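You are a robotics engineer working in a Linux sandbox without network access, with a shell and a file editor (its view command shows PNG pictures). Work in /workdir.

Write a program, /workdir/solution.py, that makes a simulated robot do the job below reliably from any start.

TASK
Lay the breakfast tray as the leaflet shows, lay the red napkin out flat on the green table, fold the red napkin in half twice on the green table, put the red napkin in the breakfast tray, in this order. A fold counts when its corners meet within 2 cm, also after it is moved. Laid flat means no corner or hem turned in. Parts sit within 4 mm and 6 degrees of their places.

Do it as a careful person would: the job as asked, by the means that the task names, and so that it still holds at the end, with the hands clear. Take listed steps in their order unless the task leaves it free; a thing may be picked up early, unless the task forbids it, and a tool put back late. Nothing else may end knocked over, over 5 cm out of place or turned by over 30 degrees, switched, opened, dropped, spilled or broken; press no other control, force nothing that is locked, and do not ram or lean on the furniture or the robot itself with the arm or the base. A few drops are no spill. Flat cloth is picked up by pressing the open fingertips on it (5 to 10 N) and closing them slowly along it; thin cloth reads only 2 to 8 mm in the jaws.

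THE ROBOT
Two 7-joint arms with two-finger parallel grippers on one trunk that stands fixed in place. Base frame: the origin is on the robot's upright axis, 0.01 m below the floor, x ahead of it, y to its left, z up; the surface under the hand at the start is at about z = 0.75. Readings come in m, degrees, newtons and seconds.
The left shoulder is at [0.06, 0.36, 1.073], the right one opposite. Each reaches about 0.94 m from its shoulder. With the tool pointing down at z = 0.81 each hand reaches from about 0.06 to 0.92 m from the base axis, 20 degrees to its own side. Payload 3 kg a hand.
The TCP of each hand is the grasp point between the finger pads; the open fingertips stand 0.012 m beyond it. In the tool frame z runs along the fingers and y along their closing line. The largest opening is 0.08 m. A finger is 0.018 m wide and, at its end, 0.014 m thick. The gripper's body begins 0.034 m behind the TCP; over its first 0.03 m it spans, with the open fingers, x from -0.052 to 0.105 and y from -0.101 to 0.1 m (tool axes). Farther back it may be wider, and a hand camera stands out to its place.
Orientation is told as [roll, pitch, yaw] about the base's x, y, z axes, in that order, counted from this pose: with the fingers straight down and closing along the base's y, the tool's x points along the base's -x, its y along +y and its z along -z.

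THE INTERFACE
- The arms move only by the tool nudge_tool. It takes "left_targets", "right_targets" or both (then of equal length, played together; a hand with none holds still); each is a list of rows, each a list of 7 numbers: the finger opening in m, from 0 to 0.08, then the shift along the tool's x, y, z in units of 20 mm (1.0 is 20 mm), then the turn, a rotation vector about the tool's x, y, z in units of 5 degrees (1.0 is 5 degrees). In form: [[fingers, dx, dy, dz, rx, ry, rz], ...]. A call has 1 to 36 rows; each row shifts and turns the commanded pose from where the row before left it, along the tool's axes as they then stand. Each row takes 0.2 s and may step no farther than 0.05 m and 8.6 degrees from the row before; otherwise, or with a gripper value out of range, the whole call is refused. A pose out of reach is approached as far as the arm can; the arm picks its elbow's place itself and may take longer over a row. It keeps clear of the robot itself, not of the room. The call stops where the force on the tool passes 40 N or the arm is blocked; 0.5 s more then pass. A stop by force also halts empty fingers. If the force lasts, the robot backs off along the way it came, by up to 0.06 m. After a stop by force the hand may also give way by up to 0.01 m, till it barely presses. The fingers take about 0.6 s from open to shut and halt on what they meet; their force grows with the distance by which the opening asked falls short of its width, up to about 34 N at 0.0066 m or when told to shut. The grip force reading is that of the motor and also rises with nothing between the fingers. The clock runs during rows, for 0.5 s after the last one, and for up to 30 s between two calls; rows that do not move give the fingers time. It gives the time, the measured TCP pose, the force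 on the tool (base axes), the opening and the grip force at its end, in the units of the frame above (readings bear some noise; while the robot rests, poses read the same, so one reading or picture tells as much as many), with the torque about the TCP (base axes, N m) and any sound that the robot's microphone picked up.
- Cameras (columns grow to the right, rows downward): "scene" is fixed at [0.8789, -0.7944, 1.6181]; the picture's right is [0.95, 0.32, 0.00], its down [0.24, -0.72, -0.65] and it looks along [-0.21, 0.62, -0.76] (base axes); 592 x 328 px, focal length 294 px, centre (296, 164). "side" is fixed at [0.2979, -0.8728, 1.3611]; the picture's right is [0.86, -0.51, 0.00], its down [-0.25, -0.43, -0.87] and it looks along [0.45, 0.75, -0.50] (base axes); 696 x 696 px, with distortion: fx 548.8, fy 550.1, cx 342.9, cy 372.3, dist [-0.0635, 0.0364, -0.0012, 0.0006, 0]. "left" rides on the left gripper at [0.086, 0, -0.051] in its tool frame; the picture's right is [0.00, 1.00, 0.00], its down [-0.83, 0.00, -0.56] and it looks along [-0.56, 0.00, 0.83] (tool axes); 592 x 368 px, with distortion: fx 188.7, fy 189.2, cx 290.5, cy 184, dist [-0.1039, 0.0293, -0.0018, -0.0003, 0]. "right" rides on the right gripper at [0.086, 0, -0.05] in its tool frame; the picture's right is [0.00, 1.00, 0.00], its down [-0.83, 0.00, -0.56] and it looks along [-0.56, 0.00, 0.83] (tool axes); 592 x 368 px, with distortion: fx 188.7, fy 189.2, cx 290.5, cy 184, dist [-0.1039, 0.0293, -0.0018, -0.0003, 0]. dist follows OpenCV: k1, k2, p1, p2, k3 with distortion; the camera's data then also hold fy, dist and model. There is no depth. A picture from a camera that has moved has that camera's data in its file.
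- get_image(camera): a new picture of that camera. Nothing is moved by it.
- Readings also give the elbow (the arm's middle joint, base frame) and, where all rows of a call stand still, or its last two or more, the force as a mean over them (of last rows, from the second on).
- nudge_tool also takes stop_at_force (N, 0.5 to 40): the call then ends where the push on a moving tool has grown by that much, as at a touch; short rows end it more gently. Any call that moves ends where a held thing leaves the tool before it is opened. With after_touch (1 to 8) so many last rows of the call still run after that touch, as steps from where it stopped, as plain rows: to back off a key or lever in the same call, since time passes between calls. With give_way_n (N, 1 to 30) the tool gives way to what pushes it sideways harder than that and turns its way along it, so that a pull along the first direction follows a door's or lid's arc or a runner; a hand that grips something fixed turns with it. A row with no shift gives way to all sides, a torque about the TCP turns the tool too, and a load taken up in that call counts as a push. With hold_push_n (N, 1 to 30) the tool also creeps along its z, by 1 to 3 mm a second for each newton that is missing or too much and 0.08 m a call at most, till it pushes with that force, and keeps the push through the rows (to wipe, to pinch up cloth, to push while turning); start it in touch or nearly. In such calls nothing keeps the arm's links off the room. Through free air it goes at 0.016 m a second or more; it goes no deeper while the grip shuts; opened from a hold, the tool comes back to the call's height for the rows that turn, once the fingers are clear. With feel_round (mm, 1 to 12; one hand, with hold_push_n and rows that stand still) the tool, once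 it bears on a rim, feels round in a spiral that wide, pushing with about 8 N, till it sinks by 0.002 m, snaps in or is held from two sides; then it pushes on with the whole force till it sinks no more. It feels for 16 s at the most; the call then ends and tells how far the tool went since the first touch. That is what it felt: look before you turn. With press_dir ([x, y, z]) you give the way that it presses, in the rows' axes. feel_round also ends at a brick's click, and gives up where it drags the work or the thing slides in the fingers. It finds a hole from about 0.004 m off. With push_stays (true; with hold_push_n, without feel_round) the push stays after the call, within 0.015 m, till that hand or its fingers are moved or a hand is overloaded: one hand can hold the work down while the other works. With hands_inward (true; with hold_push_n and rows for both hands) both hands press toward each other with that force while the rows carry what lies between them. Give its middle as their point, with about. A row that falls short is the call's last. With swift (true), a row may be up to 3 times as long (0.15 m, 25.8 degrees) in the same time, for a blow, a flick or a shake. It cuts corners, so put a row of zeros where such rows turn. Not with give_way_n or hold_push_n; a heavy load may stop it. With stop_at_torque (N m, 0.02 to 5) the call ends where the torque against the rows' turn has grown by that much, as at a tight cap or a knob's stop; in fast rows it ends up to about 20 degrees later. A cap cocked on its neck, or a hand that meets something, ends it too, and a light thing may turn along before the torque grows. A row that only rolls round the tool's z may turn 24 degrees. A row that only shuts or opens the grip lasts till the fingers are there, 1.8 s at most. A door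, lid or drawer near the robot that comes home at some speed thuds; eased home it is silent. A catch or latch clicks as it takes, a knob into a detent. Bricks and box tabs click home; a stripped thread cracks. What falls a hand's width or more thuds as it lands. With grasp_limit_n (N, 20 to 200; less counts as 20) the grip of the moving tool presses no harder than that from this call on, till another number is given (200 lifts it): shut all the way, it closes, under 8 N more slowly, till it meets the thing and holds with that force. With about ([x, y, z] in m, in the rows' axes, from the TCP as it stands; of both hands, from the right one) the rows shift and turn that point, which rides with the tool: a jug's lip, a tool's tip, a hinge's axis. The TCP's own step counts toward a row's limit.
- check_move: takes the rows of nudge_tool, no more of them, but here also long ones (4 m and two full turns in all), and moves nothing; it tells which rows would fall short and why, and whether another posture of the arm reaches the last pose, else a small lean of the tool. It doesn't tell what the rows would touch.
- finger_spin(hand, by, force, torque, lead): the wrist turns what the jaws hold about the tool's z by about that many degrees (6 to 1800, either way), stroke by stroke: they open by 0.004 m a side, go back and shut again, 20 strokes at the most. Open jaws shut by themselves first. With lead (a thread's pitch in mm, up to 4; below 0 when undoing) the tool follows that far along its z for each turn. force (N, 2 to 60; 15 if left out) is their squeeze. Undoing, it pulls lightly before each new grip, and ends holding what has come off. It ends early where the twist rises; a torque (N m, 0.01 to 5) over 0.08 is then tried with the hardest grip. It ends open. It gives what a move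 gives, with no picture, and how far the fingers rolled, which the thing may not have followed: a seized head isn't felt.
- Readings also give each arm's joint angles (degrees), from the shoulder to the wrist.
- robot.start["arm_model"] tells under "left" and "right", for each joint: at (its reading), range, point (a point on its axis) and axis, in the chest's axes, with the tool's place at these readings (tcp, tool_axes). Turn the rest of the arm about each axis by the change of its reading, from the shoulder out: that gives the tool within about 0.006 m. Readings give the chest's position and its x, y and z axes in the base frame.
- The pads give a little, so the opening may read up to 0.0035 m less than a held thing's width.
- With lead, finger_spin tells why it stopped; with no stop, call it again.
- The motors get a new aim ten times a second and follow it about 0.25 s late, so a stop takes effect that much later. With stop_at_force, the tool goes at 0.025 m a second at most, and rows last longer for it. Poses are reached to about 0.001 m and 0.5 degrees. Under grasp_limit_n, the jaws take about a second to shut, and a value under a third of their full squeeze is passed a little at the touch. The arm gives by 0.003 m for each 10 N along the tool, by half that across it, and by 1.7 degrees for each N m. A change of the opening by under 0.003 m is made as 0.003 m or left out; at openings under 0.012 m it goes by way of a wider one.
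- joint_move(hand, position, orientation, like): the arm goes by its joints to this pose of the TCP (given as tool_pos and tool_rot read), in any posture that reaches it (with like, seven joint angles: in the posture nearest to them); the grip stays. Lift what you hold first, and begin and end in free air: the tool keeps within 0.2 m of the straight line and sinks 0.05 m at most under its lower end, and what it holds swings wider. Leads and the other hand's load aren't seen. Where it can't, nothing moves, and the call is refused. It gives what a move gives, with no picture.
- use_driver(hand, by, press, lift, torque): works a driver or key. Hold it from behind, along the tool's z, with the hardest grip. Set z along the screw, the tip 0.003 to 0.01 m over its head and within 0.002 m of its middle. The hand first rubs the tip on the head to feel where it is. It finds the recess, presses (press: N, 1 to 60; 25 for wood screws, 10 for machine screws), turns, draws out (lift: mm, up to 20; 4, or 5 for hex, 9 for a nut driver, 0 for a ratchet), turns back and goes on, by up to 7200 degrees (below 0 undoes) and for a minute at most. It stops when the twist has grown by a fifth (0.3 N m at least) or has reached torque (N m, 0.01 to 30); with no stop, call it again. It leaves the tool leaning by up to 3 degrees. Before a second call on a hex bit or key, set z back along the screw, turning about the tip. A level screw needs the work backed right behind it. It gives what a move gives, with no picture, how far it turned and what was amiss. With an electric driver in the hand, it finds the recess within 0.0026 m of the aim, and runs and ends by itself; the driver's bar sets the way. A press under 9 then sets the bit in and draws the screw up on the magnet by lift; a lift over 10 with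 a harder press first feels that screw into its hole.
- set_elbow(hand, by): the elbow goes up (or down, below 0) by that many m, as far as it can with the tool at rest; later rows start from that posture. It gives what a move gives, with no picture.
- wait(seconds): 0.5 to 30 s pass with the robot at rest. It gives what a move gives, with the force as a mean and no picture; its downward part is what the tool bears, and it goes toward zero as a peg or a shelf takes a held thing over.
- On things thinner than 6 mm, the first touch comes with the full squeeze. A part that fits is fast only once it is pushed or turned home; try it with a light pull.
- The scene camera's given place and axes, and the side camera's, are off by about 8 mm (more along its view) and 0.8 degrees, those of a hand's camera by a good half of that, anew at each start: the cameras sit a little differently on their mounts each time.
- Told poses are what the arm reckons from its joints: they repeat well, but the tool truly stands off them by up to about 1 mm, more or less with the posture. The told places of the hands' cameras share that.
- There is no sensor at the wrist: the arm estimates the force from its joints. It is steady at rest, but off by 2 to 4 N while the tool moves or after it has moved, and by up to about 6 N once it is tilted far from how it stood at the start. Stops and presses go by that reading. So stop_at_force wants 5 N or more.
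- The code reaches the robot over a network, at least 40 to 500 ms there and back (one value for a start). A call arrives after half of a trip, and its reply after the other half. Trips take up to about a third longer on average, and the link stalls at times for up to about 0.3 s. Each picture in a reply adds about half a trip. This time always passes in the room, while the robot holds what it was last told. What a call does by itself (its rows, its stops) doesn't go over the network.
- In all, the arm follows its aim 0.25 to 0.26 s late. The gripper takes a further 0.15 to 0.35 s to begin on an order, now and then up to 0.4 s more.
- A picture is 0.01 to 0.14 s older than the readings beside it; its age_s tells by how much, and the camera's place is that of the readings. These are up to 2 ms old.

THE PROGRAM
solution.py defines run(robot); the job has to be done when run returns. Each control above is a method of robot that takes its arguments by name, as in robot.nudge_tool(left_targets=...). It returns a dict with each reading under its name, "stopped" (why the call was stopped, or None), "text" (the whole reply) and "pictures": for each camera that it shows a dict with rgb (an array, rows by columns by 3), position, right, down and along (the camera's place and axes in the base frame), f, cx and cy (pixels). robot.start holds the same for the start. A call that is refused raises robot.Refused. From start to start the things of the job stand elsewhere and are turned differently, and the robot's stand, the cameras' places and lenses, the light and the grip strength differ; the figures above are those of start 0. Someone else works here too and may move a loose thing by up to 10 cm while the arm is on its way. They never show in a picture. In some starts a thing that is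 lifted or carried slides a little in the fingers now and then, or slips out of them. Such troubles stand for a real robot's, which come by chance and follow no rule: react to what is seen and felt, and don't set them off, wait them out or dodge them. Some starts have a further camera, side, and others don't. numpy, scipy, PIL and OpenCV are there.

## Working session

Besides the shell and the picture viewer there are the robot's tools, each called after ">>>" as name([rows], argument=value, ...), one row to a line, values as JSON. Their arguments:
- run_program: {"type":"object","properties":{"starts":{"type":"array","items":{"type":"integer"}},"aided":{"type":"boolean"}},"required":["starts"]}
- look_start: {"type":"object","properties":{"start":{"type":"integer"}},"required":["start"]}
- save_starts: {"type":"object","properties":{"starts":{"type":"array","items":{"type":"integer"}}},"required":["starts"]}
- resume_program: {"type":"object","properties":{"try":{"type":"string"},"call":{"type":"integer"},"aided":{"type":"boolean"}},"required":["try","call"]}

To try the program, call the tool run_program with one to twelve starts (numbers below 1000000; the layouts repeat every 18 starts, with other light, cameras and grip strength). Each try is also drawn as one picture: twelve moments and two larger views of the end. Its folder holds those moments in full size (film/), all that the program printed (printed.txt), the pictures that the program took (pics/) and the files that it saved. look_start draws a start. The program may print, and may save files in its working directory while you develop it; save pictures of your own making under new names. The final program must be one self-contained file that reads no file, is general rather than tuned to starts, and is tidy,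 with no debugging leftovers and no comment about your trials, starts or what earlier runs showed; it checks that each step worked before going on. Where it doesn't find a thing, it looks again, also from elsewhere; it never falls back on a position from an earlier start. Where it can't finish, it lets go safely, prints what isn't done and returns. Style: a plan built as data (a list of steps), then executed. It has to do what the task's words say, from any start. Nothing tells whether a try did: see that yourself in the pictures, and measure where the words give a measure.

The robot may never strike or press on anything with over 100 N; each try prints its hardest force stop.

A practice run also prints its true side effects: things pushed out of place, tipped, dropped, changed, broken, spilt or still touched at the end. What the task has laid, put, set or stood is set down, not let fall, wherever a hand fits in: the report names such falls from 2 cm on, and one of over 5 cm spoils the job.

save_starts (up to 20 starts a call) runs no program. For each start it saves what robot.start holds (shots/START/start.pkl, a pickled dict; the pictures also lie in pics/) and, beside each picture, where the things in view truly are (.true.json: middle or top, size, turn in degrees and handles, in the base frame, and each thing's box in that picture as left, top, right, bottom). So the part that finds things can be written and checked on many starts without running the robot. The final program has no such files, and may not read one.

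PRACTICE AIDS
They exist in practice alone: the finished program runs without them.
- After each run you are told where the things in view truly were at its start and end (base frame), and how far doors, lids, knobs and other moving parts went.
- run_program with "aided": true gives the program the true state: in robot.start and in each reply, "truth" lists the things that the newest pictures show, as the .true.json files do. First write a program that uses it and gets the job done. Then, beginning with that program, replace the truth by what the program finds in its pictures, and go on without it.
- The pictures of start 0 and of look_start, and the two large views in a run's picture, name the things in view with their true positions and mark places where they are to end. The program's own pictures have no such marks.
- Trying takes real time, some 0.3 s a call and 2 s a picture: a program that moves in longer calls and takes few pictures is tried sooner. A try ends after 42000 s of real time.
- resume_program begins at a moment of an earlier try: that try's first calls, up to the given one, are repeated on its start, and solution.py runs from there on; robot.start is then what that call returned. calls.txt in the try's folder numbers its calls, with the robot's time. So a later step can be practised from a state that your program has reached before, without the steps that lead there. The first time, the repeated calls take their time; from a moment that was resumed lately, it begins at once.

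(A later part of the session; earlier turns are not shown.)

```bash
cd /workdir && cat src/90_napkin.py src/95_plan.py
```

```text
# ---------------------------------------------------------------- spreading the napkin

NARROW_GAP, WIDE_GAP = 0.048, 0.066
ONE_LAYER_READS = 0.00255
AT_HEMS = [{hand: pose([ahead, 0.14 * side, 0]) for hand, side in SIDE.items()} for ahead in (-0.165, 0.165)]
BY_A_HEM = Drape(0.36, 0.37, 0.39, 0.04, 0, [face_to_face(0.33, -90), *AT_HEMS])
BY_A_DIAGONAL = Drape(0.29, 0.48, 0.32, 0.05, 0, [])
BY_A_CORNER = Drape(0.46, 0.2, 0.47, 0.03, 0, [])
SHAKING_HEIGHT = 0.42


def hem_likeness(first, second):
    """How much two corners of the outline look like the ends of one hem, from 0 to 1."""
    ends = [a.squareness * (1 + 2 * np.exp(-(angle_between(a.sides, b.point - a.point).min() / 18) ** 2))
            for a, b in ((first, second), (second, first))]
    return (sum(ends) + 4 * np.exp(-((norm(first.point - second.point) - NAPKIN) / 0.13) ** 2)) / 10


def count_near(point, others):
    return sum(norm(p[:2] - point[:2]) < 0.09 for p in others)


def has_room(bench, hand, pinch):
    """Whether the hand gets to this pinch on the table or in the tray's bed, clear of other things."""
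    tips = placed(tool_frame(pinch.pose), finger_points(pinch.gap))
    return (bench.room(hand, pinch.pose) > 0 and bench.within_edges(tips).min() > 0.002
            and bench.clearance(tips) > -TRAY_FLOOR - 0.004
            and norm(bench.arms.outward(hand, pinch.pose)) > LOW_RANGE[0] - 0.03)


def corner_pinches(bench, sheet, hand, corner, toward, turn):
    """The pinches of a corner after which the hand can turn that much, each with its cost, the best first.

    Narrow jaws take the top layer alone. They open wider where they close aslant to the weave or have missed.
    """
    side = min(corner.sides, key=lambda direction: angle_between(direction, toward))
    options = []
    for askew in range(0, 360, 15):
        gap = min(NARROW_GAP + 0.006 * (count_near(corner.point, bench.tried) + (20 < askew % 90 < 70)), WIDE_GAP)
        yaw = wrapped(bearing(side) + 90 + askew, MIDDLE_YAW[hand])
        site = sheet.pinch_site(corner.point, yaw, gap) if abs(yaw + turn - MIDDLE_YAW[hand]) < 115 else None
        if site is None:
            continue
        still = np.sign((site - corner.point) @ heading(yaw + 90))
        pinch = Pinch(bench.reaching(hand, at_height(site, bench.top + FINGERTIP), yaw), gap, still)
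        costs = [0.04 * (askew % 180 > 0 and corner.squareness > SQUARE_ENOUGH / 2), abs(wrapped(askew, 0, 180)) / 2000,
                 norm(site - corner.point), 2 * max(EASY_RANGE[0] - norm(bench.arms.outward(hand, site)), 0),
                 abs(yaw + turn) / 20000, abs(pinch.pose[4]) / 600, 0.02 * bench.times_tried(pinch.pose)]
        if has_room(bench, hand, pinch):
            options.append((sum(costs), pinch))
    return sorted(options, key=lambda option: option[0])


def lifts_by_two_corners(bench, sheet):
    """Lifts by two corners of the outline that lie about side by side, the most promising first.

    The napkin is laid away from the robot. Only when it is held taut by its far hem is it turned over the other way.
    """
    def promise(pair):
        return hem_likeness(*pair) - 0.06 * sum(count_near(c.point, bench.tried + bench.last_held) for c in pair)

    pairs = [(a, b) for a, b in product(sheet.corners, repeat=2)
             if norm(a.point - b.point) > 0.2 and abs(bearing(a.point - b.point) - 90) < 60]
    stance = {hand: pose([0, 0.14 * side, 0]) for hand, side in SIDE.items()}
    facings = bearing(bench.table[:, 0]) + np.array([-10, 0, 10, 20])
    (_, away), (tightness, toward) = (find_lanes(bench, stance, BY_A_HEM, facings + way)[0] for way in (0, 180))
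    for left, right in sorted(pairs, key=promise, reverse=True)[:8]:
        ahead = bearing(left.point - right.point) - 90
        inward = heading(ahead) * np.sign((sheet.middle - left.point) @ heading(ahead))
        taut = hem_likeness(left, right) > 0.6 and abs(norm(left.point - right.point) - NAPKIN) < 0.018
        by_far_hem = taut and sheet.openness > 0.85 and inward @ heading(ahead) < 0
        lane = toward if by_far_hem and tightness < 3 else away
        turn = wrapped(lane[3], 0, 180) - ahead
        options = product(corner_pinches(bench, sheet, "left", left, right.point - left.point, turn)[:12],
                          corner_pinches(bench, sheet, "right", right, left.point - right.point, turn)[:12])
        lifts = (Lift(bench, {"left": a, "right": b}, lane[3] - turn)
                 for (_, a), (_, b) in sorted(options, key=lambda pair: pair[0][0] + pair[1][0]))
        for lift in islice((lift for lift in lifts if lift.fits(lift.place)), 2):
            drape = BY_A_HEM._replace(length=NAPKIN + FINGERTIP - abs((lift.place[:3] - left.point) @ inward))
            if lift.fits(*way_up(lift, lane), *descent(lane, drape._replace(run=drape.length))):
                yield lift, lane, drape, taut


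def way_up(lift, lane):
    return behind(lift.place, 0, 0.3), behind(lane, 0.17, SHAKING_HEIGHT)


def hang_by_two_corners(bench, lift, lane, drape, taut):
    """Lift the napkin, shake it out unless it hangs taut, and lay it down with a long run if there is room for one."""
    lift.take()
    times = {hand: count_near(pinch.pose, bench.last_held) + 1 + (bench.arms.opening(hand) > ONE_LAYER_READS)
             for hand, pinch in lift.pinches.items()}
    lift.lead(*way_up(lift, lane), speed=0.2)
    if not taut:
        lift.shake(-0.08 * UP)
        lift.check()
        lift.stretch()
        lift.shake(-0.09 * bench.table[:3, 0])
    if lift.span() + 2 * drape.length > 2.9 * NAPKIN:
        drape = BY_A_DIAGONAL
    ways = (way for way in ways_to_lay(bench, lift.stance(), drape, [lane[3]]) if lift.can_pass(*descent(*way)))
    lane, drape = next(ways, (lane, drape._replace(run=drape.length)))
    lift.lay(behind(lane, SPLAY, drape.height), drape._replace(run=drape.run - SPLAY), 0.15)
    lift.let_go_of_hem()
    lift.withdraw()
    bench.tried, bench.last_held = [], [bench.arms.aim[hand] for hand in HANDS for _ in range(times[hand])]


def hang_by_one_corner(bench, sheet):
    """Lift the napkin by one point and lay it across the table at full length: its far tip is then a corner."""
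    options = []
    for hand in HANDS:
        stance = {hand: pose([0, 0, 0], MIDDLE_YAW[hand])}
        tightness, lane = find_lanes(bench, stance, BY_A_CORNER, (-105, -90, -75, 75, 90, 105))[0]
        options += [(cost - 0.02 * corner.squareness + 0.05 * tightness, hand, pinch, lane) for corner in sheet.corners
                    for cost, pinch in corner_pinches(bench, sheet, hand, corner, sheet.middle - corner.point, 0)]
    if not options:
        raise Setback("no hand can take the napkin where it lies")
    _, hand, pinch, lane = min(options, key=lambda option: option[0])
    lift = Lift(bench, {hand: pinch}, lane[3] + pinch.pose[5] - MIDDLE_YAW[hand])
    lift.get_ready(ELBOW_UP)
    lift.take()
    lift.lead(behind(lift.place, 0, 0.3), behind(lane, 0.25, 0.53), speed=0.2)
    lift.shake(-0.1 * UP)
    lift.check()
    lift.lay(lane, BY_A_CORNER, 0.17)
    lift.push_over()
    bench.tried, bench.last_held, bench.vain_lifts = [], [], 0


def uncover(bench, part):
    """Lift the napkin off the part and lay it back toward its own middle."""
    sheet, hidden = Sheet(bench, bench.views), at_height(bench.parts[part][:3, 3], bench.top)
    away = unit(sheet.middle - hidden)
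    beside = [Corner(hidden + distance * away, [away], 0) for distance in (0.08, 0.1, 0.12)]
    bench.note_heights()
    options = [(cost + norm(spot.point - hidden), hand, pinch) for spot, hand in product(beside, HANDS)
               for cost, pinch in corner_pinches(bench, sheet, hand, spot, away, 0)]
    if options:
        _, hand, pinch = min(options, key=lambda option: option[0])
        lift = Lift(bench, {hand: pinch._replace(still=0)}, bearing(away))
        lift.get_ready(ELBOW_UP)
        lift.take()
        lift.lead(behind(lift.place, 0, 0.12), behind(lift.place, -0.08, 0.12), behind(lift.place, -0.12, 0.05),
                  speed=0.06)
        lift.push_over()


def shake_out(bench, sheet):
    """Lift the napkin by two corners, or by one where that isn't possible or has not opened it for long."""
    bench.vain_lifts = 0 if sheet.openness > 0.8 else bench.vain_lifts + 1
    for lift, lane, drape, taut in islice(lifts_by_two_corners(bench, sheet), 5 * (bench.vain_lifts < 9)):
        lift.get_ready(ELBOW_UP)
        if lift.can_pass(*way_up(lift, lane), *descent(lane, drape._replace(run=drape.length))):
            return hang_by_two_corners(bench, lift, lane, drape, taut)
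    hang_by_one_corner(bench, sheet)


def pressing(bench, hand, point, inward, stroke):
    """Shut fingertips on the cloth, as near to the point as they can stand and then go outward by the stroke."""
    for inset, yaw in product(np.arange(0, 0.11, 0.015), (90, 45, 0)):
        site = at_height(point + inset * inward, bench.top + FINGERTIP)
        end = Pinch(bench.reaching(hand, site, bearing(bench.table[:, 0]) - SIDE[hand] * yaw), 0.0, 0)
        start = end._replace(pose=carried(end.pose, level_frame(stroke * inward)))
        if has_room(bench, hand, end) and has_room(bench, hand, start):
            return start
    return None


def pull_taut(bench, ends, slack):
    """Hold one end down and stroke this much slack out toward the other, which has more room; tells if it could."""
    off_things = bench.chart.distance_to(bench.fixed > 0)
    fixed, loose = sorted(ends, key=lambda end: min(bench.within_edges(end), bench.chart.read(off_things, end),
                                                    end[0] - EASY_RANGE[0] + 0.05))
    way = unit(loose - fixed)
    holder, stroker = HANDS if way[1] < 0 else HANDS[::-1]
    presses = {holder: pressing(bench, holder, fixed + 0.03 * way, way, 0),
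               stroker: pressing(bench, stroker, loose - max(0.015, 0.03 - slack) * way, -way, slack)}
    if any(press is None for press in presses.values()):
        return False
    hands = Lift(bench, presses, 0)
    hands.get_ready(ELBOW_OUT)
    if not hands.can_pass(hands.place):
        return False
    hands.press_and_slide({holder: [np.eye(4)], stroker: [level_frame(slack * way)]})
    return True


def smooth_out(bench):
    """Pull an almost open napkin along its shorter diagonal till it lies flat and square; gives its outline."""
    pulled = np.zeros(2)
    for pulls_left in range(4, -1, -1):
        sheet = look_at_napkin(bench)
        tips = sheet.quadrangle(0).tips
        diagonals = norm(tips[:2] - tips[2:])
        shorter = diagonals.argmin()
        slack = (diagonals.max() if is_flat(sheet) else DIAGONAL + 0.008) - diagonals[shorter]
        helps = sheet.openness > 0.8 and 0.007 < slack < 0.06 and abs(diagonals[shorter] - pulled[shorter]) > 0.003
        if not (helps and pulls_left and pull_taut(bench, tips[shorter::2], slack)):
            break
        pulled[shorter] = diagonals[shorter]
    return sheet


def spread_napkin(bench):
    """Hang the napkin from its corners, lay it down and smooth it, till it lies flat where it can be folded."""
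    for _ in range(8):
        sheet = smooth_out(bench)
        if is_flat(sheet) and any(lifts_to_fold(bench, sheet, FIRST_FOLD)):
            return
        shake_out(bench, sheet)
    raise Setback("the napkin does not lie flat")


# ---------------------------------------------------------------- folding the napkin

# A fold halves the napkin's length. The first one is laid askew, so that the hands can stand
# one behind the other for the second without the arms meeting.
Fold = namedtuple("Fold", "width gap push drape facings")
FIRST_FOLD = Fold(NAPKIN, 0.052, PINCH_PUSH, Drape(0.185, 0.37, 0.31, 0.028, 55, [face_to_face(0.15, 0)]), (-45, 135))
SECOND_FOLD = Fold(NAPKIN / 2, 0.05, RESTING_PUSH,
                   Drape(0.185, 0.26, 0.31, 0.028, 55, [{"right": pose([0, 0, 0], 60)}]), (0, 180))
HEM_INSET, CREASE_INSET = 0.018, 0.011
FOLDING_HEIGHT = 0.21


def lifts_to_fold(bench, sheet, fold):
    """Lifts by both ends of the line that the fold is to lie on, with their lanes; the roomiest first."""
    yaw, doubled = bearing(bench.table[:, 0]), fold.width < NAPKIN
    quadrangle = sheet.quadrangle(wrapped(bench.creases[0] + 90, yaw, 180) if doubled else yaw)
    if not is_rectangle(quadrangle, NAPKIN, fold.width, 0.02):
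        return
    ends = dict(zip(HANDS, quadrangle.corners.reshape(2, 2, 3).mean(axis=1)))
    ahead = bearing(ends["left"] - ends["right"]) - 90
    pinches = {}
    for hand in HANDS:
        inward = unit(ends[other(hand)] - ends[hand])
        inset = CREASE_INSET if doubled and inward @ heading(bench.creases[0]) < 0 else HEM_INSET
        inset += np.median((sheet.edge[norm(sheet.edge - ends[hand]) < 0.05] - ends[hand]) @ inward)
        site = at_height(ends[hand] + inset * inward, bench.top + FINGERTIP)
        pinches[hand] = Pinch(pose(site, bearing(inward)), fold.gap, 0)
        if not has_room(bench, hand, pinches[hand]):
            return
    stance = Lift(bench, pinches, ahead).stance()
    ways = ways_to_lay(bench, stance, fold.drape, yaw + np.array(fold.facings))
    for share, (lane, drape) in product((1, 0.7, 0.4), ways):
        lane = lane * [1, 1, 1, 1, share]
        lift = Lift(bench, pinches, ahead + lane[3] - wrapped(lane[3], yaw, 180))
        if lift.fits(behind(lift.place, 0, FOLDING_HEIGHT), *descent(lane, drape)):
            yield lift, lane, drape


def fold_napkin(bench, fold):
    """Raise the napkin by its middle line, so that the halves come together, and lay it down doubled."""
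    sheet = look_at_napkin(bench)
    for lift, *_ in islice(lifts_to_fold(bench, sheet, fold), 1):
        lift.get_ready(ELBOW_OUT)
        sheet = lift.look_closely(sheet)
    for lift, lane, drape in lifts_to_fold(bench, sheet, fold):
        if lift.can_pass(behind(lift.place, 0, FOLDING_HEIGHT), *descent(lane, drape)):
            break
    else:
        shake_out(bench, look_at_napkin(bench))
        raise Undone("the napkin does not lie ready for this fold")
    lift.take(fold.push)
    bench.creases = lane[3] + np.r_[0, bench.creases[0] - lift.place[3]]
    lift.lead(behind(lift.place, 0, FOLDING_HEIGHT), speed=0.1)
    lift.lay(lane, drape, 0.08)
    lift.check()
    lift.push_over()
    bench.tried = list(bench.arms.aim.values())
    if not is_rectangle(look_at_napkin(bench).quadrangle(lane[3]), NAPKIN / 2, fold.width, 0.02):
        raise Undone("the fold is askew")


# ---------------------------------------------------------------- putting the napkin in the tray

PACKET_REACH = 0.13
TIP_GAP = 0.055


def packet_frame(bench, sheet):
    """The twice folded napkin's frame: under its middle, x toward the tip in which the creases meet."""
    quadrangle = sheet.quadrangle(bench.creases[0])
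    if not is_rectangle(quadrangle, NAPKIN / 2, NAPKIN / 2, 0.03):
        raise Undone("the napkin is no longer neatly folded")
    middle = bench.napkin = at_height(quadrangle.corners.mean(axis=0), bench.top)
    tip = max(quadrangle.corners, key=lambda corner: corner @ sum(map(heading, bench.creases)))
    return level_frame(middle, bearing(tip - middle))


def look_down(bench, where):
    """Look straight down on this frame with the right hand's camera."""
    yaw = bearing(bench.tray[:, 0]) + 45
    bench.arms.gap["right"] = OPEN
    bench.send("right", pose(at_height(where[:3, 3], bench.top + 0.2) + 0.055 * heading(yaw), yaw))
    return [bench.arms.look("right")]


def slide_packet(bench, packet, *goals):
    """Press on the middle of the folded napkin, which holds its layers together, and slide it through these frames."""
    turn = bearing((goals[-1] @ inverse(packet))[:, 0])
    hand = Lift(bench, {"right": Pinch(pose(packet[:3, 3] + UP * FINGERTIP, 60 - turn / 2), OPEN, 0)}, 0)
    hand.get_ready(ELBOW_OUT)
    hand.press_and_slide({"right": [goal @ inverse(packet) for goal in goals]})
    bench.creases += turn


def draw_over_rim(bench, sheet, entered):
    """Pinch the folded napkin's tip, where all layers hang together, and draw it low into the tray."""
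    way = bearing(entered[:, 0])
    tip = sheet.edge[(sheet.edge @ heading(way)).argmax()]
    site = at_height(tip - (TIP_GAP / 2 - 0.002) * heading(way), bench.top + FINGERTIP)
    lift = Lift(bench, {"right": Pinch(pose(site, way + 90), TIP_GAP, 1)}, way)
    lift.get_ready(ELBOW_OUT)
    lift.take(RESTING_PUSH)
    end = np.r_[placed(entered, [PACKET_REACH - TIP_GAP, 0, 0])[:2], TRAY_FLOOR + 0.03, way, 0]
    left = norm((end - lift.place)[:2])
    lift.lead(behind(lift.place, 0, 0.04), behind(end, 0.8 * left, 0.065), behind(end, 0.45 * left, 0.065),
              behind(end, 0.15 * left, 0.045), end, speed=0.05)
    lift.check()
    lift.push_over()


def by_the_bed(bench, inward=0.0, aside=0.0, turn=0.0):
    """A frame near the middle of the tray's bed; its x points the way that the napkin comes in."""
    return bench.tray @ level_frame([TRAY_BED[0], 0, 0], -90) @ level_frame([inward, aside, 0], turn)


def put_napkin_in_tray(bench):
    """Slide the folded napkin up to the tray, draw it in tip first and turn it square, so that no layer hangs free."""
    packet = packet_frame(bench, look_at_napkin(bench))
    bench.follow_tray(look_down(bench, by_the_bed(bench)))
    progress = (inverse(by_the_bed(bench)) @ packet)[0, 3]
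    if progress < -TRAY_HALF[1] - NAPKIN / 4:
        waiting = by_the_bed(bench, -TRAY_HALF[1] - 0.04 - PACKET_REACH, -0.01)
        slide_packet(bench, packet, waiting)
        packet = waiting
    if progress < -0.04:
        draw_over_rim(bench, Sheet(bench, look_down(bench, packet)), by_the_bed(bench, -0.01, -0.01))
    for _ in range(3):
        sheet = Sheet(bench, look_down(bench, by_the_bed(bench)))
        bench.follow_tray(sheet.views)
        packet = packet_frame(bench, sheet)
        if abs(placed(inverse(by_the_bed(bench)), sheet.edge)[:, :2]).max() < TRAY_HALF[1]:
            return
        goal = by_the_bed(bench, turn=45)
        turn = bearing((goal @ inverse(packet))[:, 0])
        slide_packet(bench, packet, packet @ level_frame([0, 0, 0], 0.7 * turn), goal)
    raise Undone("the napkin does not lie within the tray")


# ---------------------------------------------------------------- the plan

Step = namedtuple("Step", "name action arguments attempts")

PLAN = [
    Step("find the table and the tray", Bench.get_bearings, (), 3),
    Step("stand the juice glass in the tray", lay_part, (GLASS, 0), 10),
    Step("stand the egg cup in the tray", lay_part, (CUP, 1), 10),
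    Step("stand the honey jar in the tray", lay_part, (JAR, 2), 10),
    Step("stand the salt shaker in the tray", lay_part, (SHAKER, 3), 10),
    Step("set the egg in its cup", lay_part, (EGG, CUP), 10),
    Step("chart the cleared table", Bench.survey, (STANDPOINTS[0],), 3),
    Step("lay the napkin out flat", spread_napkin, (), 60),
    Step("fold the napkin in half", fold_napkin, (FIRST_FOLD,), 20),
    Step("fold the napkin in half again", fold_napkin, (SECOND_FOLD,), 16),
    Step("put the napkin in the tray", put_napkin_in_tray, (), 12),
]


def free_hands(bench):
    """Set down whatever the hands still hold, open them and raise them clear."""
    arms = bench.arms
    if bench.table is None:
        return
    arms.rest(1.0)
    holding = [hand for hand in HANDS if arms.gap[hand] == 0 and arms.opening(hand) > 0.001]
    if holding and bench.napkin is not None:
        middle = np.mean([arms.aim[hand][:3] for hand in holding], axis=0)
        if middle[2] > bench.top + OVER_THINGS:
            arms.follow({hand: [arms.aim[hand] + np.r_[(bench.napkin - middle)[:2], 0, 0, 0, 0]] for hand in holding}, 0.1)
    if holding:
        arms.follow({hand: [at_height(arms.aim[hand], min(arms.aim[hand][2], bench.top + 0.04))] for hand in holding},
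                    0.025, stop_at_force=8)
    shut = [hand for hand in HANDS if arms.gap[hand] == 0]
    if shut:
        arms.jaws({hand: min(arms.opening(hand) + 0.025, OPEN) for hand in shut}, 3)
    arms.follow({hand: [bench.aloft(hand, arms.aim[hand], OVER_THINGS)] for hand in HANDS}, 0.1)


def run(robot):
    bench = Bench(robot)
    attempts, current = [0] * len(PLAN), 0
    while current < len(PLAN) and attempts[current] < PLAN[current].attempts:
        step = PLAN[current]
        attempts[current] += 1
        try:
            step.action(bench, *step.arguments)
            current += 1
        except (Setback, robot.Refused) as trouble:
            print(f"{step.name}: {trouble}")
            free_hands(bench)
            if isinstance(trouble, Undone):
                current = [step.action for step in PLAN].index(spread_napkin)
    if bench.table is not None:
        bench.arms.follow({hand: bench.route(hand, bench.parked(hand), OVER_THINGS) for hand in HANDS}, 0.24)
    for step in PLAN[current:]:
        print("not done:", step.name)
```

```bash
cd /workdir && cat src/70_parts.py
```

```text
# ---------------------------------------------------------------- laying the tray

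# A grasp is a way to have a part in the fingers: the hand's lean against the part's axis,
# where along that axis the fingers grip, and how far short of it they stay.
Grasp = namedtuple("Grasp", "slant along short")
Hold = namedtuple("Hold", "cost pose")
Transfer = namedtuple("Transfer", "cost hand take give goal")
SLANTS = range(-140, 160, 5)
EGG_IN_CUP = 0.038
HOVER = 0.075
SLACK, SNUG, SHALLOW = 0.02, 0.009, 0.009
LIKELY = 0.2


def is_upright(where):
    return where[2, 2] > 0.7


def grasps(part, slants=SLANTS, makeshifts=False):
    """Grasps near the part's top; the makeshifts, for a part that lies badly, are near its foot or shallow."""
    grips = product((part.grip, -part.grip), (0, SHALLOW)) if makeshifts else [(part.grip, 0)]
    return [Grasp(slant, *grip) for grip, slant in product(grips, slants)]


def places_to_search(bench, on_tray_too):
    """Patches of ground round whatever looks neither like the table, the napkin nor the tray."""
    chart = bench.chart
    things = chart.closest["foreign"] & (chart.distance_to(bench.tall | bench.on_tray) > 0.008)
    if on_tray_too:
        things |= bench.on_tray & ~chart.closest["wood"] & ~chart.closest["red"]
    free = np.all([norm((chart.points - bench.parts[part][:3, 3])[..., :2]) > 0.034 for part in bench.laid], axis=0)
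    ground = chart.points + UP * bench.ground[..., None]
    places = [ground[free & (chart.distance_to(patch) < 0.018)] for patch in patches(chart.opened(things, 0.007))]
    return [spots for spots in places if len(spots)][:12]


def note_parts(bench, found):
    """Take up the parts just found. Any other one counts as still there unless its place is bare or taken."""
    for part, where in list(bench.parts.items()):
        taken = any(norm(its_frame[:2, 3] - where[:2, 3]) < 0.03 for its_frame in found.values())
        if part not in bench.laid and (taken or bench.chart.read(bench.chart.bare, where[:3, 3])):
            del bench.parts[part]
    bench.parts.update(found)


def locate(bench, part):
    """Find the part: from further standpoints, lying down and on the tray if need be."""
    loose = [p for p in PARTS if p not in bench.laid]
    for standpoints, least in zip(STANDPOINTS, (0.29, 0.25, LIKELY)):
        bench.survey(standpoints)
        for anywhere in (False, True):
            found = find_parts(bench.views, places_to_search(bench, anywhere), loose, least, anywhere)
            note_parts(bench, found)
            if part in found and (anywhere or len(found) == len(loose)):
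                return
    raise Setback(f"the {part.name} is nowhere to be seen")


def is_covered(bench, part):
    """Whether the napkin hides some of the part from every side."""
    colours = [view.colours(placed(bench.parts[part], 0.8 * part.skin)) for view in bench.views]
    return min((c["red"].mean() for c in colours if c["seen"].mean() > 0.9), default=0) > 0.04


def hold_cost(bench, hand, part, where, p, slack):
    """How awkward it is to have the part in the fingers in this pose; infinite if it can't be done."""
    ease = min(bench.arms.ease(hand, p), bench.arms.ease(hand, raised(p, HOVER)))
    if ease < 0:
        return np.inf
    tool, chart = tool_frame(p), bench.chart
    body = placed(tool, HAND_BODY) - 0.004 * UP
    tips = placed(tool, np.vstack([finger_points(2 * part.radius + s) for s in (0, slack)]))
    whole = np.vstack([body, tips])
    if bench.clearance(whole) < 0.0005 or placed(inverse(tool) @ where, part.skin)[:, 2].min() < -PALM:
        return np.inf
    return (sum(bench.clearance(whole, berth) < 0.0005 for berth in (1, 2))
            + 2 * (bench.clearance(placed(tool, LINE_OF_SIGHT)) < 0)
            + 100 * max(0.006 - bench.clearance(body), 0) + 30 * max(0.03 - ease, 0)
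            + 6 * chart.read(chart.cloth, tips).mean() ** 0.5
            + 2 * (chart.read(chart.cloth, body) * (body[:, 2] < bench.top + HEAP)).mean() ** 0.5
            + abs(p[4]) / 25 + abs(p[5] - MIDDLE_YAW[hand] / 2) / 300 + 2 * bench.times_tried(p))


def holds(bench, hand, part, where, choice, slack):
    """For each grasp of the choice, the best pose in which the hand fits round the part in this frame."""
    if is_upright(where):
        sides = [(yaw, 0.0) for yaw in bearing(bench.tray[:, 0]) + np.arange(0, 360, 15)]
    else:
        sides = [(bearing(where[:, 2]), part.lying[0]), (bearing(where[:, 2]) + 180, -part.lying[0])]
    best = {}
    for (yaw, tilt), grasp in product(sides, choice):
        if -50 <= grasp.slant + tilt <= 65:
            p = bench.arms.unwound(hand, pose(placed(where, grasp.along * UP), yaw, grasp.slant + tilt))
            p[:3] = placed(tool_frame(p), -grasp.short * UP)
            cost = hold_cost(bench, hand, part, where, p, slack) + 2 * (grasp.along < 0) + 3 * (grasp.short > 0)
            if cost < (best[grasp].cost if grasp in best else np.inf):
                best[grasp] = Hold(cost, p)
    return best


def cheapest(hand, takes, gives, goal):
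    return min((Transfer(takes[grasp].cost + gives[grasp].cost, hand, takes[grasp].pose, gives[grasp].pose, goal)
                for grasp in takes if grasp in gives), key=lambda transfer: transfer.cost, default=None)


def free_spots(bench, part):
    """Bare places on the table that both hands reach, the roomiest first."""
    chart = bench.chart
    taken = np.pad(((bench.heights[0] > 0) | chart.cloth)[1:-1, 1:-1], 1, constant_values=True)
    room, points = chart.distance_to(taken)[::6, ::6], chart.points[::6, ::6]
    roomy = room > part.radius + 0.015
    merits = [min(r, 0.09, *(2 * bench.arms.ease(hand, pose(p + UP * 0.04)) for hand in HANDS))
              - 0.02 * norm(p - bench.tray[:3, 3]) for r, p in zip(room[roomy], points[roomy])]
    spots = []
    for p in points[roomy][np.argsort(merits)[::-1]]:
        if all(norm(p - q) > 0.05 for q in spots):
            spots.append(p)
    return spots[:10]


def relays(bench, part, takes, stops, finals):
    """Transfers to those of the stops from which the part can be brought on into one of the final holds."""
    for stop in stops:
        onward = [cheapest(hand, holds(bench, hand, part, stop, finals[hand], SLACK), finals[hand], None)
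                  for hand in HANDS]
        for hand in HANDS if any(onward) else ():
            choice = sorted(takes[hand], key=lambda grasp: takes[hand][grasp].cost)
            if is_upright(stop) == is_upright(bench.parts[part]):
                choice = choice[:4]
            first = cheapest(hand, takes[hand], holds(bench, hand, part, stop, choice, SLACK), stop)
            if first:
                yield first._replace(cost=first.cost + min(t.cost for t in onward if t) + 1)


def plan_transfer(bench, part, goal):
    """The next move of the part: to the goal, else to a spot from which it can be taken on; or None."""
    bench.note_heights(without=part)
    where = bench.parts[part]
    takes, finals = ({hand: holds(bench, hand, part, *wanted) for hand in HANDS}
                     for wanted in ((where, grasps(part, makeshifts=not is_upright(where)), SLACK),
                                    (goal, grasps(part, SLANTS if part is EGG else [0]), SNUG)))
    options = list(filter(None, (cheapest(hand, takes[hand], finals[hand], goal) for hand in HANDS)))
    if any(takes.values()) and not any(option.cost < (9 if part is EGG else 4) for option in options):
        spots = free_spots(bench, part)
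        standing = [on_surface(part, spot) for spot in spots]
        lying = [on_surface(part, spot, direction) for spot in spots for direction in range(0, 360, 30)]
        options += relays(bench, part, takes, lying if part is EGG else standing, finals)
        if standing and not options:
            stood_up = {hand: holds(bench, hand, part, standing[0], grasps(part), SLACK) for hand in HANDS}
            options += relays(bench, part, takes, lying, stood_up)
    return min(options, key=lambda transfer: transfer.cost, default=None)


def close_in(bench, hand, part, take):
    """Hover over the part till it is seen to stay where it is expected; gives the pose to take it in."""
    arms = bench.arms
    planned = bench.parts[part]
    arms.gap[hand] = 2 * part.radius + SLACK
    bench.send(hand, raised(take, HOVER))
    for looks in range(4):
        view, before = arms.look(hand), bench.parts[part]
        _, where = best_shift([view], part.outline, before, square_of_shifts(0.015, 0.001))
        where = refined([view], part.outline, where, [0.004, 0.004, 0, 0, 0, 0 if is_upright(where) else 20], (3, 2, 2))
        if likeness([view], part, where) < LIKELY or norm(where[:3, 3] - planned[:3, 3]) > 0.014:
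            raise Setback(f"the {part.name} is no longer where it was")
        bench.parts[part] = where
        if looks and norm(where[:3, 3] - before[:3, 3]) < 0.002:
            turn = 0 if is_upright(where) else wrapped(bearing(where[:, 2]) - bearing(planned[:, 2]))
            return carried(take, level_frame(where[:3, 3], turn) @ level_frame(-planned[:3, 3]))
    raise Setback(f"the {part.name} does not keep still")


def pick_up(bench, hand, part, take):
    """Grip the part; gives its frame in the tool's."""
    arms = bench.arms
    bench.tried.append(take)
    take = close_in(bench, hand, part, take)
    where = bench.parts[part]
    along = placed(inverse(where), take[:3])[2]
    arms.go(hand, at_height(take, placed(where, part.skin)[:, 2].max() + FINGERTIP + 0.006))
    if arms.touch(hand, take, 9, 0.025):
        raise Setback(f"the hand met something on its way down to the {part.name}")
    if abs(arms.shut(hand) - part.width_at(along) + 0.001) > 0.005:
        raise Setback(f"the fingers did not close on the {part.name}")
    bench.tried = []
    view = arms.look(hand)
    across = view.tool[:3, 1]
    where = shifted(where, np.r_[across * ((view.tool[:3, 3] - placed(where, along * UP)) @ across), 0, 0, 0])
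    _, where = best_shift([view], part.outline, where, square_of_shifts(0.005, 0.0005))
    where = refined([view], part.outline, where, [0.002, 0.002, 0, 0, 0, 0 if is_upright(where) else 2])
    return inverse(view.tool) @ where


def check_hold(bench, hand, part, held, view):
    """The part's frame in the tool's, measured anew if it has slid in the fingers."""
    if bench.arms.opening(hand) < 0.015:
        raise Setback(f"the {part.name} slipped out of the fingers")
    tool = view.tool
    slides = square_of_shifts(0.012, 0.001)[:, [0, 2, 1]] @ tool[:3, :3].T
    _, where = best_shift([view], part.outline, tool @ held, slides)
    where = refined([view], part.outline, where, [0.003] * 3 + [0 if part is EGG else 4] * 3, (6, 4, 2))
    gain = support([view], part.outline, where)[0] - support([view], part.outline, tool @ held)[0]
    return inverse(tool) @ where if gain > 0.15 else held


def pose_to_put(near, held, goal):
    """The tool pose closest to near that has the held part on the goal's axis, at its place."""
    axis = (tool_frame(near) @ held)[:3, 2]
    turn = unit(np.cross(axis, goal[:3, 2])) * angle_between(axis, goal[:3, 2])
    rotation = shifted(tool_frame(near), np.r_[0, 0, 0, turn])[:3, :3]
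    return tool_pose(frame(rotation, goal[:3, 3] - rotation @ held[:3, 3]))


def carry(bench, transfer, part, above):
    """Lift the gripped part and bring it to that far above its goal."""
    arms, hand, height = bench.arms, transfer.hand, 0.1 + part.height / 2 + part.grip
    bench.parts.pop(part, None)
    arms.go(hand, bench.aloft(hand, arms.aim[hand], height), speed=0.08)
    bench.travel({hand: raised(transfer.give, above)}, height, 0.2)


def let_go(bench, hand, part):
    arms = bench.arms
    arms.jaws({hand: 2 * part.radius + SNUG}, rows=3)
    arms.go(hand, raised(arms.aim[hand], HOVER), speed=0.08)


def set_aside(bench, transfer, part, held):
    """Set the held part down on the table."""
    arms, hand = bench.arms, transfer.hand
    carry(bench, transfer, part, 0.03)
    give = pose_to_put(transfer.give, check_hold(bench, hand, part, held, arms.look(hand)), transfer.goal)
    arms.go(hand, raised(give, 0.006), speed=0.08)
    arms.touch(hand, raised(give, -0.006), 5, 0.008)
    let_go(bench, hand, part)
    bench.parts[part] = transfer.goal


def seat(bench, part, place):
    """The frame that the part is to have: in the well of that number, or in that other part."""
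    if isinstance(place, Part):
        return level_frame(bench.parts[place][:3, 3] + UP * EGG_IN_CUP)
    return on_surface(part, placed(bench.tray, [*WELLS[place][:2], TRAY_FLOOR]))


def seat_depth(part):
    return (CUP.height + EGG.height) / 2 - EGG_IN_CUP if part is EGG else TRAY_TOP - TRAY_FLOOR


def check_tray(bench, view, part, where):
    """Make sure that the tray has not been moved, by what shows of it past this part and the laid ones."""
    for screen, its_frame in [(part, where)] + [(p, bench.parts[p]) for p in bench.laid]:
        view.ignore(placed(its_frame, screen.skin))
    on_edges, shown = view.support(tray_outline, bench.tray, square_of_shifts(0.002, 0.001))
    if shown.min() > 0.15 and on_edges.max() < 0.33 * shown.min():
        raise Setback("the tray is no longer where it was")


def insert(bench, transfer, part, held, place):
    """Lower the held part into its place, feeling round a little if it lands on the rim."""
    arms, hand = bench.arms, transfer.hand
    depth = seat_depth(part)
    carry(bench, transfer, part, depth + 0.025)
    nudges = [np.zeros(3)] + [r * heading(a) for r in (0.0017, 0.0035) for a in range(0, 360, 60)]
    for tries, nudge in enumerate(nudges):
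        if tries % 3 == 0:
            view = arms.look(hand)
            held = check_hold(bench, hand, part, held, view)
            check_tray(bench, view, part, view.tool @ held)
        give = pose_to_put(transfer.give, held, seat(bench, part, place)) + np.r_[nudge, 0, 0, 0]
        arms.go(hand, at_height(give, arms.aim[hand][2]), raised(give, depth + 0.004), speed=0.05)
        arms.touch(hand, raised(give, -0.006), 6, 0.01)
        if arms.measured(hand)[2] < give[2] + 0.006:
            return let_go(bench, hand, part)
        arms.go(hand, raised(give, depth + 0.012), speed=0.05)
    raise Setback(f"the {part.name} does not go into its place")


def seen_in_seat(bench, part, place, hand):
    """The frame in which the part shows in its place. An egg may sit askew, so it is viewed from the side."""
    arms = bench.arms
    views, top = [arms.look(hand)], part.sunk(seat_depth(part))
    goal = seat(bench, part, place)
    for yaw in (0, 80) if part is EGG else ():
        yaw += bearing(bench.tray[:, 0])
        arms.go(hand, pose(goal[:3, 3] + 0.07 * UP - 0.015 * heading(yaw), yaw, -20))
        views.append(arms.look(hand))
    _, where = best_shift(views, top.outline, goal, square_of_shifts(0.008, 0.001))
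    spread = [0.003, 0.003, 0.003, 10, 10, 0] if part is EGG else [0.003, 0.003, 0, 0, 0, 0]
    where = refined(views, top.outline, where, spread, (5, 3, 2))
    if likeness(views, top, where) < LIKELY or norm(where[:2, 3] - goal[:2, 3]) > (0.008 if part is EGG else 0.004):
        raise Setback(f"the {part.name} does not sit in its place")
    return where


def make_room(bench, part):
    """Set the nearest loose neighbour of the part aside."""
    distances = {p: norm(where[:3, 3] - bench.parts[part][:3, 3]) for p, where in bench.parts.items()}
    for neighbour in sorted(set(bench.parts) - bench.laid - {part}, key=distances.get):
        for spot in free_spots(bench, neighbour)[:3] if distances[neighbour] < 0.16 else ():
            transfer = plan_transfer(bench, neighbour, on_surface(neighbour, spot, 0 if neighbour is EGG else None))
            if transfer:
                return set_aside(bench, transfer, neighbour, pick_up(bench, transfer.hand, neighbour, transfer.take))
    raise Setback(f"no hand can take the {part.name} where it is")


def lay_part(bench, part, place):
    """Put the part in its place on the tray, by way of a spot on the table if need be."""
    locate(bench, part)
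    if is_covered(bench, part):
        uncover(bench, part)
        locate(bench, part)
    for _ in range(6):
        origin, goal = bench.parts[part], seat(bench, part, place)
        transfer = plan_transfer(bench, part, goal)
        if not transfer:
            make_room(bench, part)
            continue
        held = pick_up(bench, transfer.hand, part, transfer.take)
        try:
            if transfer.goal is not goal:
                set_aside(bench, transfer, part, held)
                continue
            insert(bench, transfer, part, held, place)
            bench.parts[part] = seen_in_seat(bench, part, place, transfer.hand)
        except Setback:
            bench.arms.rest(1.5)
            if bench.arms.shut(transfer.hand) > 0.015:
                set_aside(bench, transfer._replace(give=transfer.take, goal=origin), part, held)
            raise
        if angle_between(bench.parts[part][:3, 2], UP) < 4:
            return bench.laid.add(part)
    raise Setback(f"the {part.name} does not sit straight")
```

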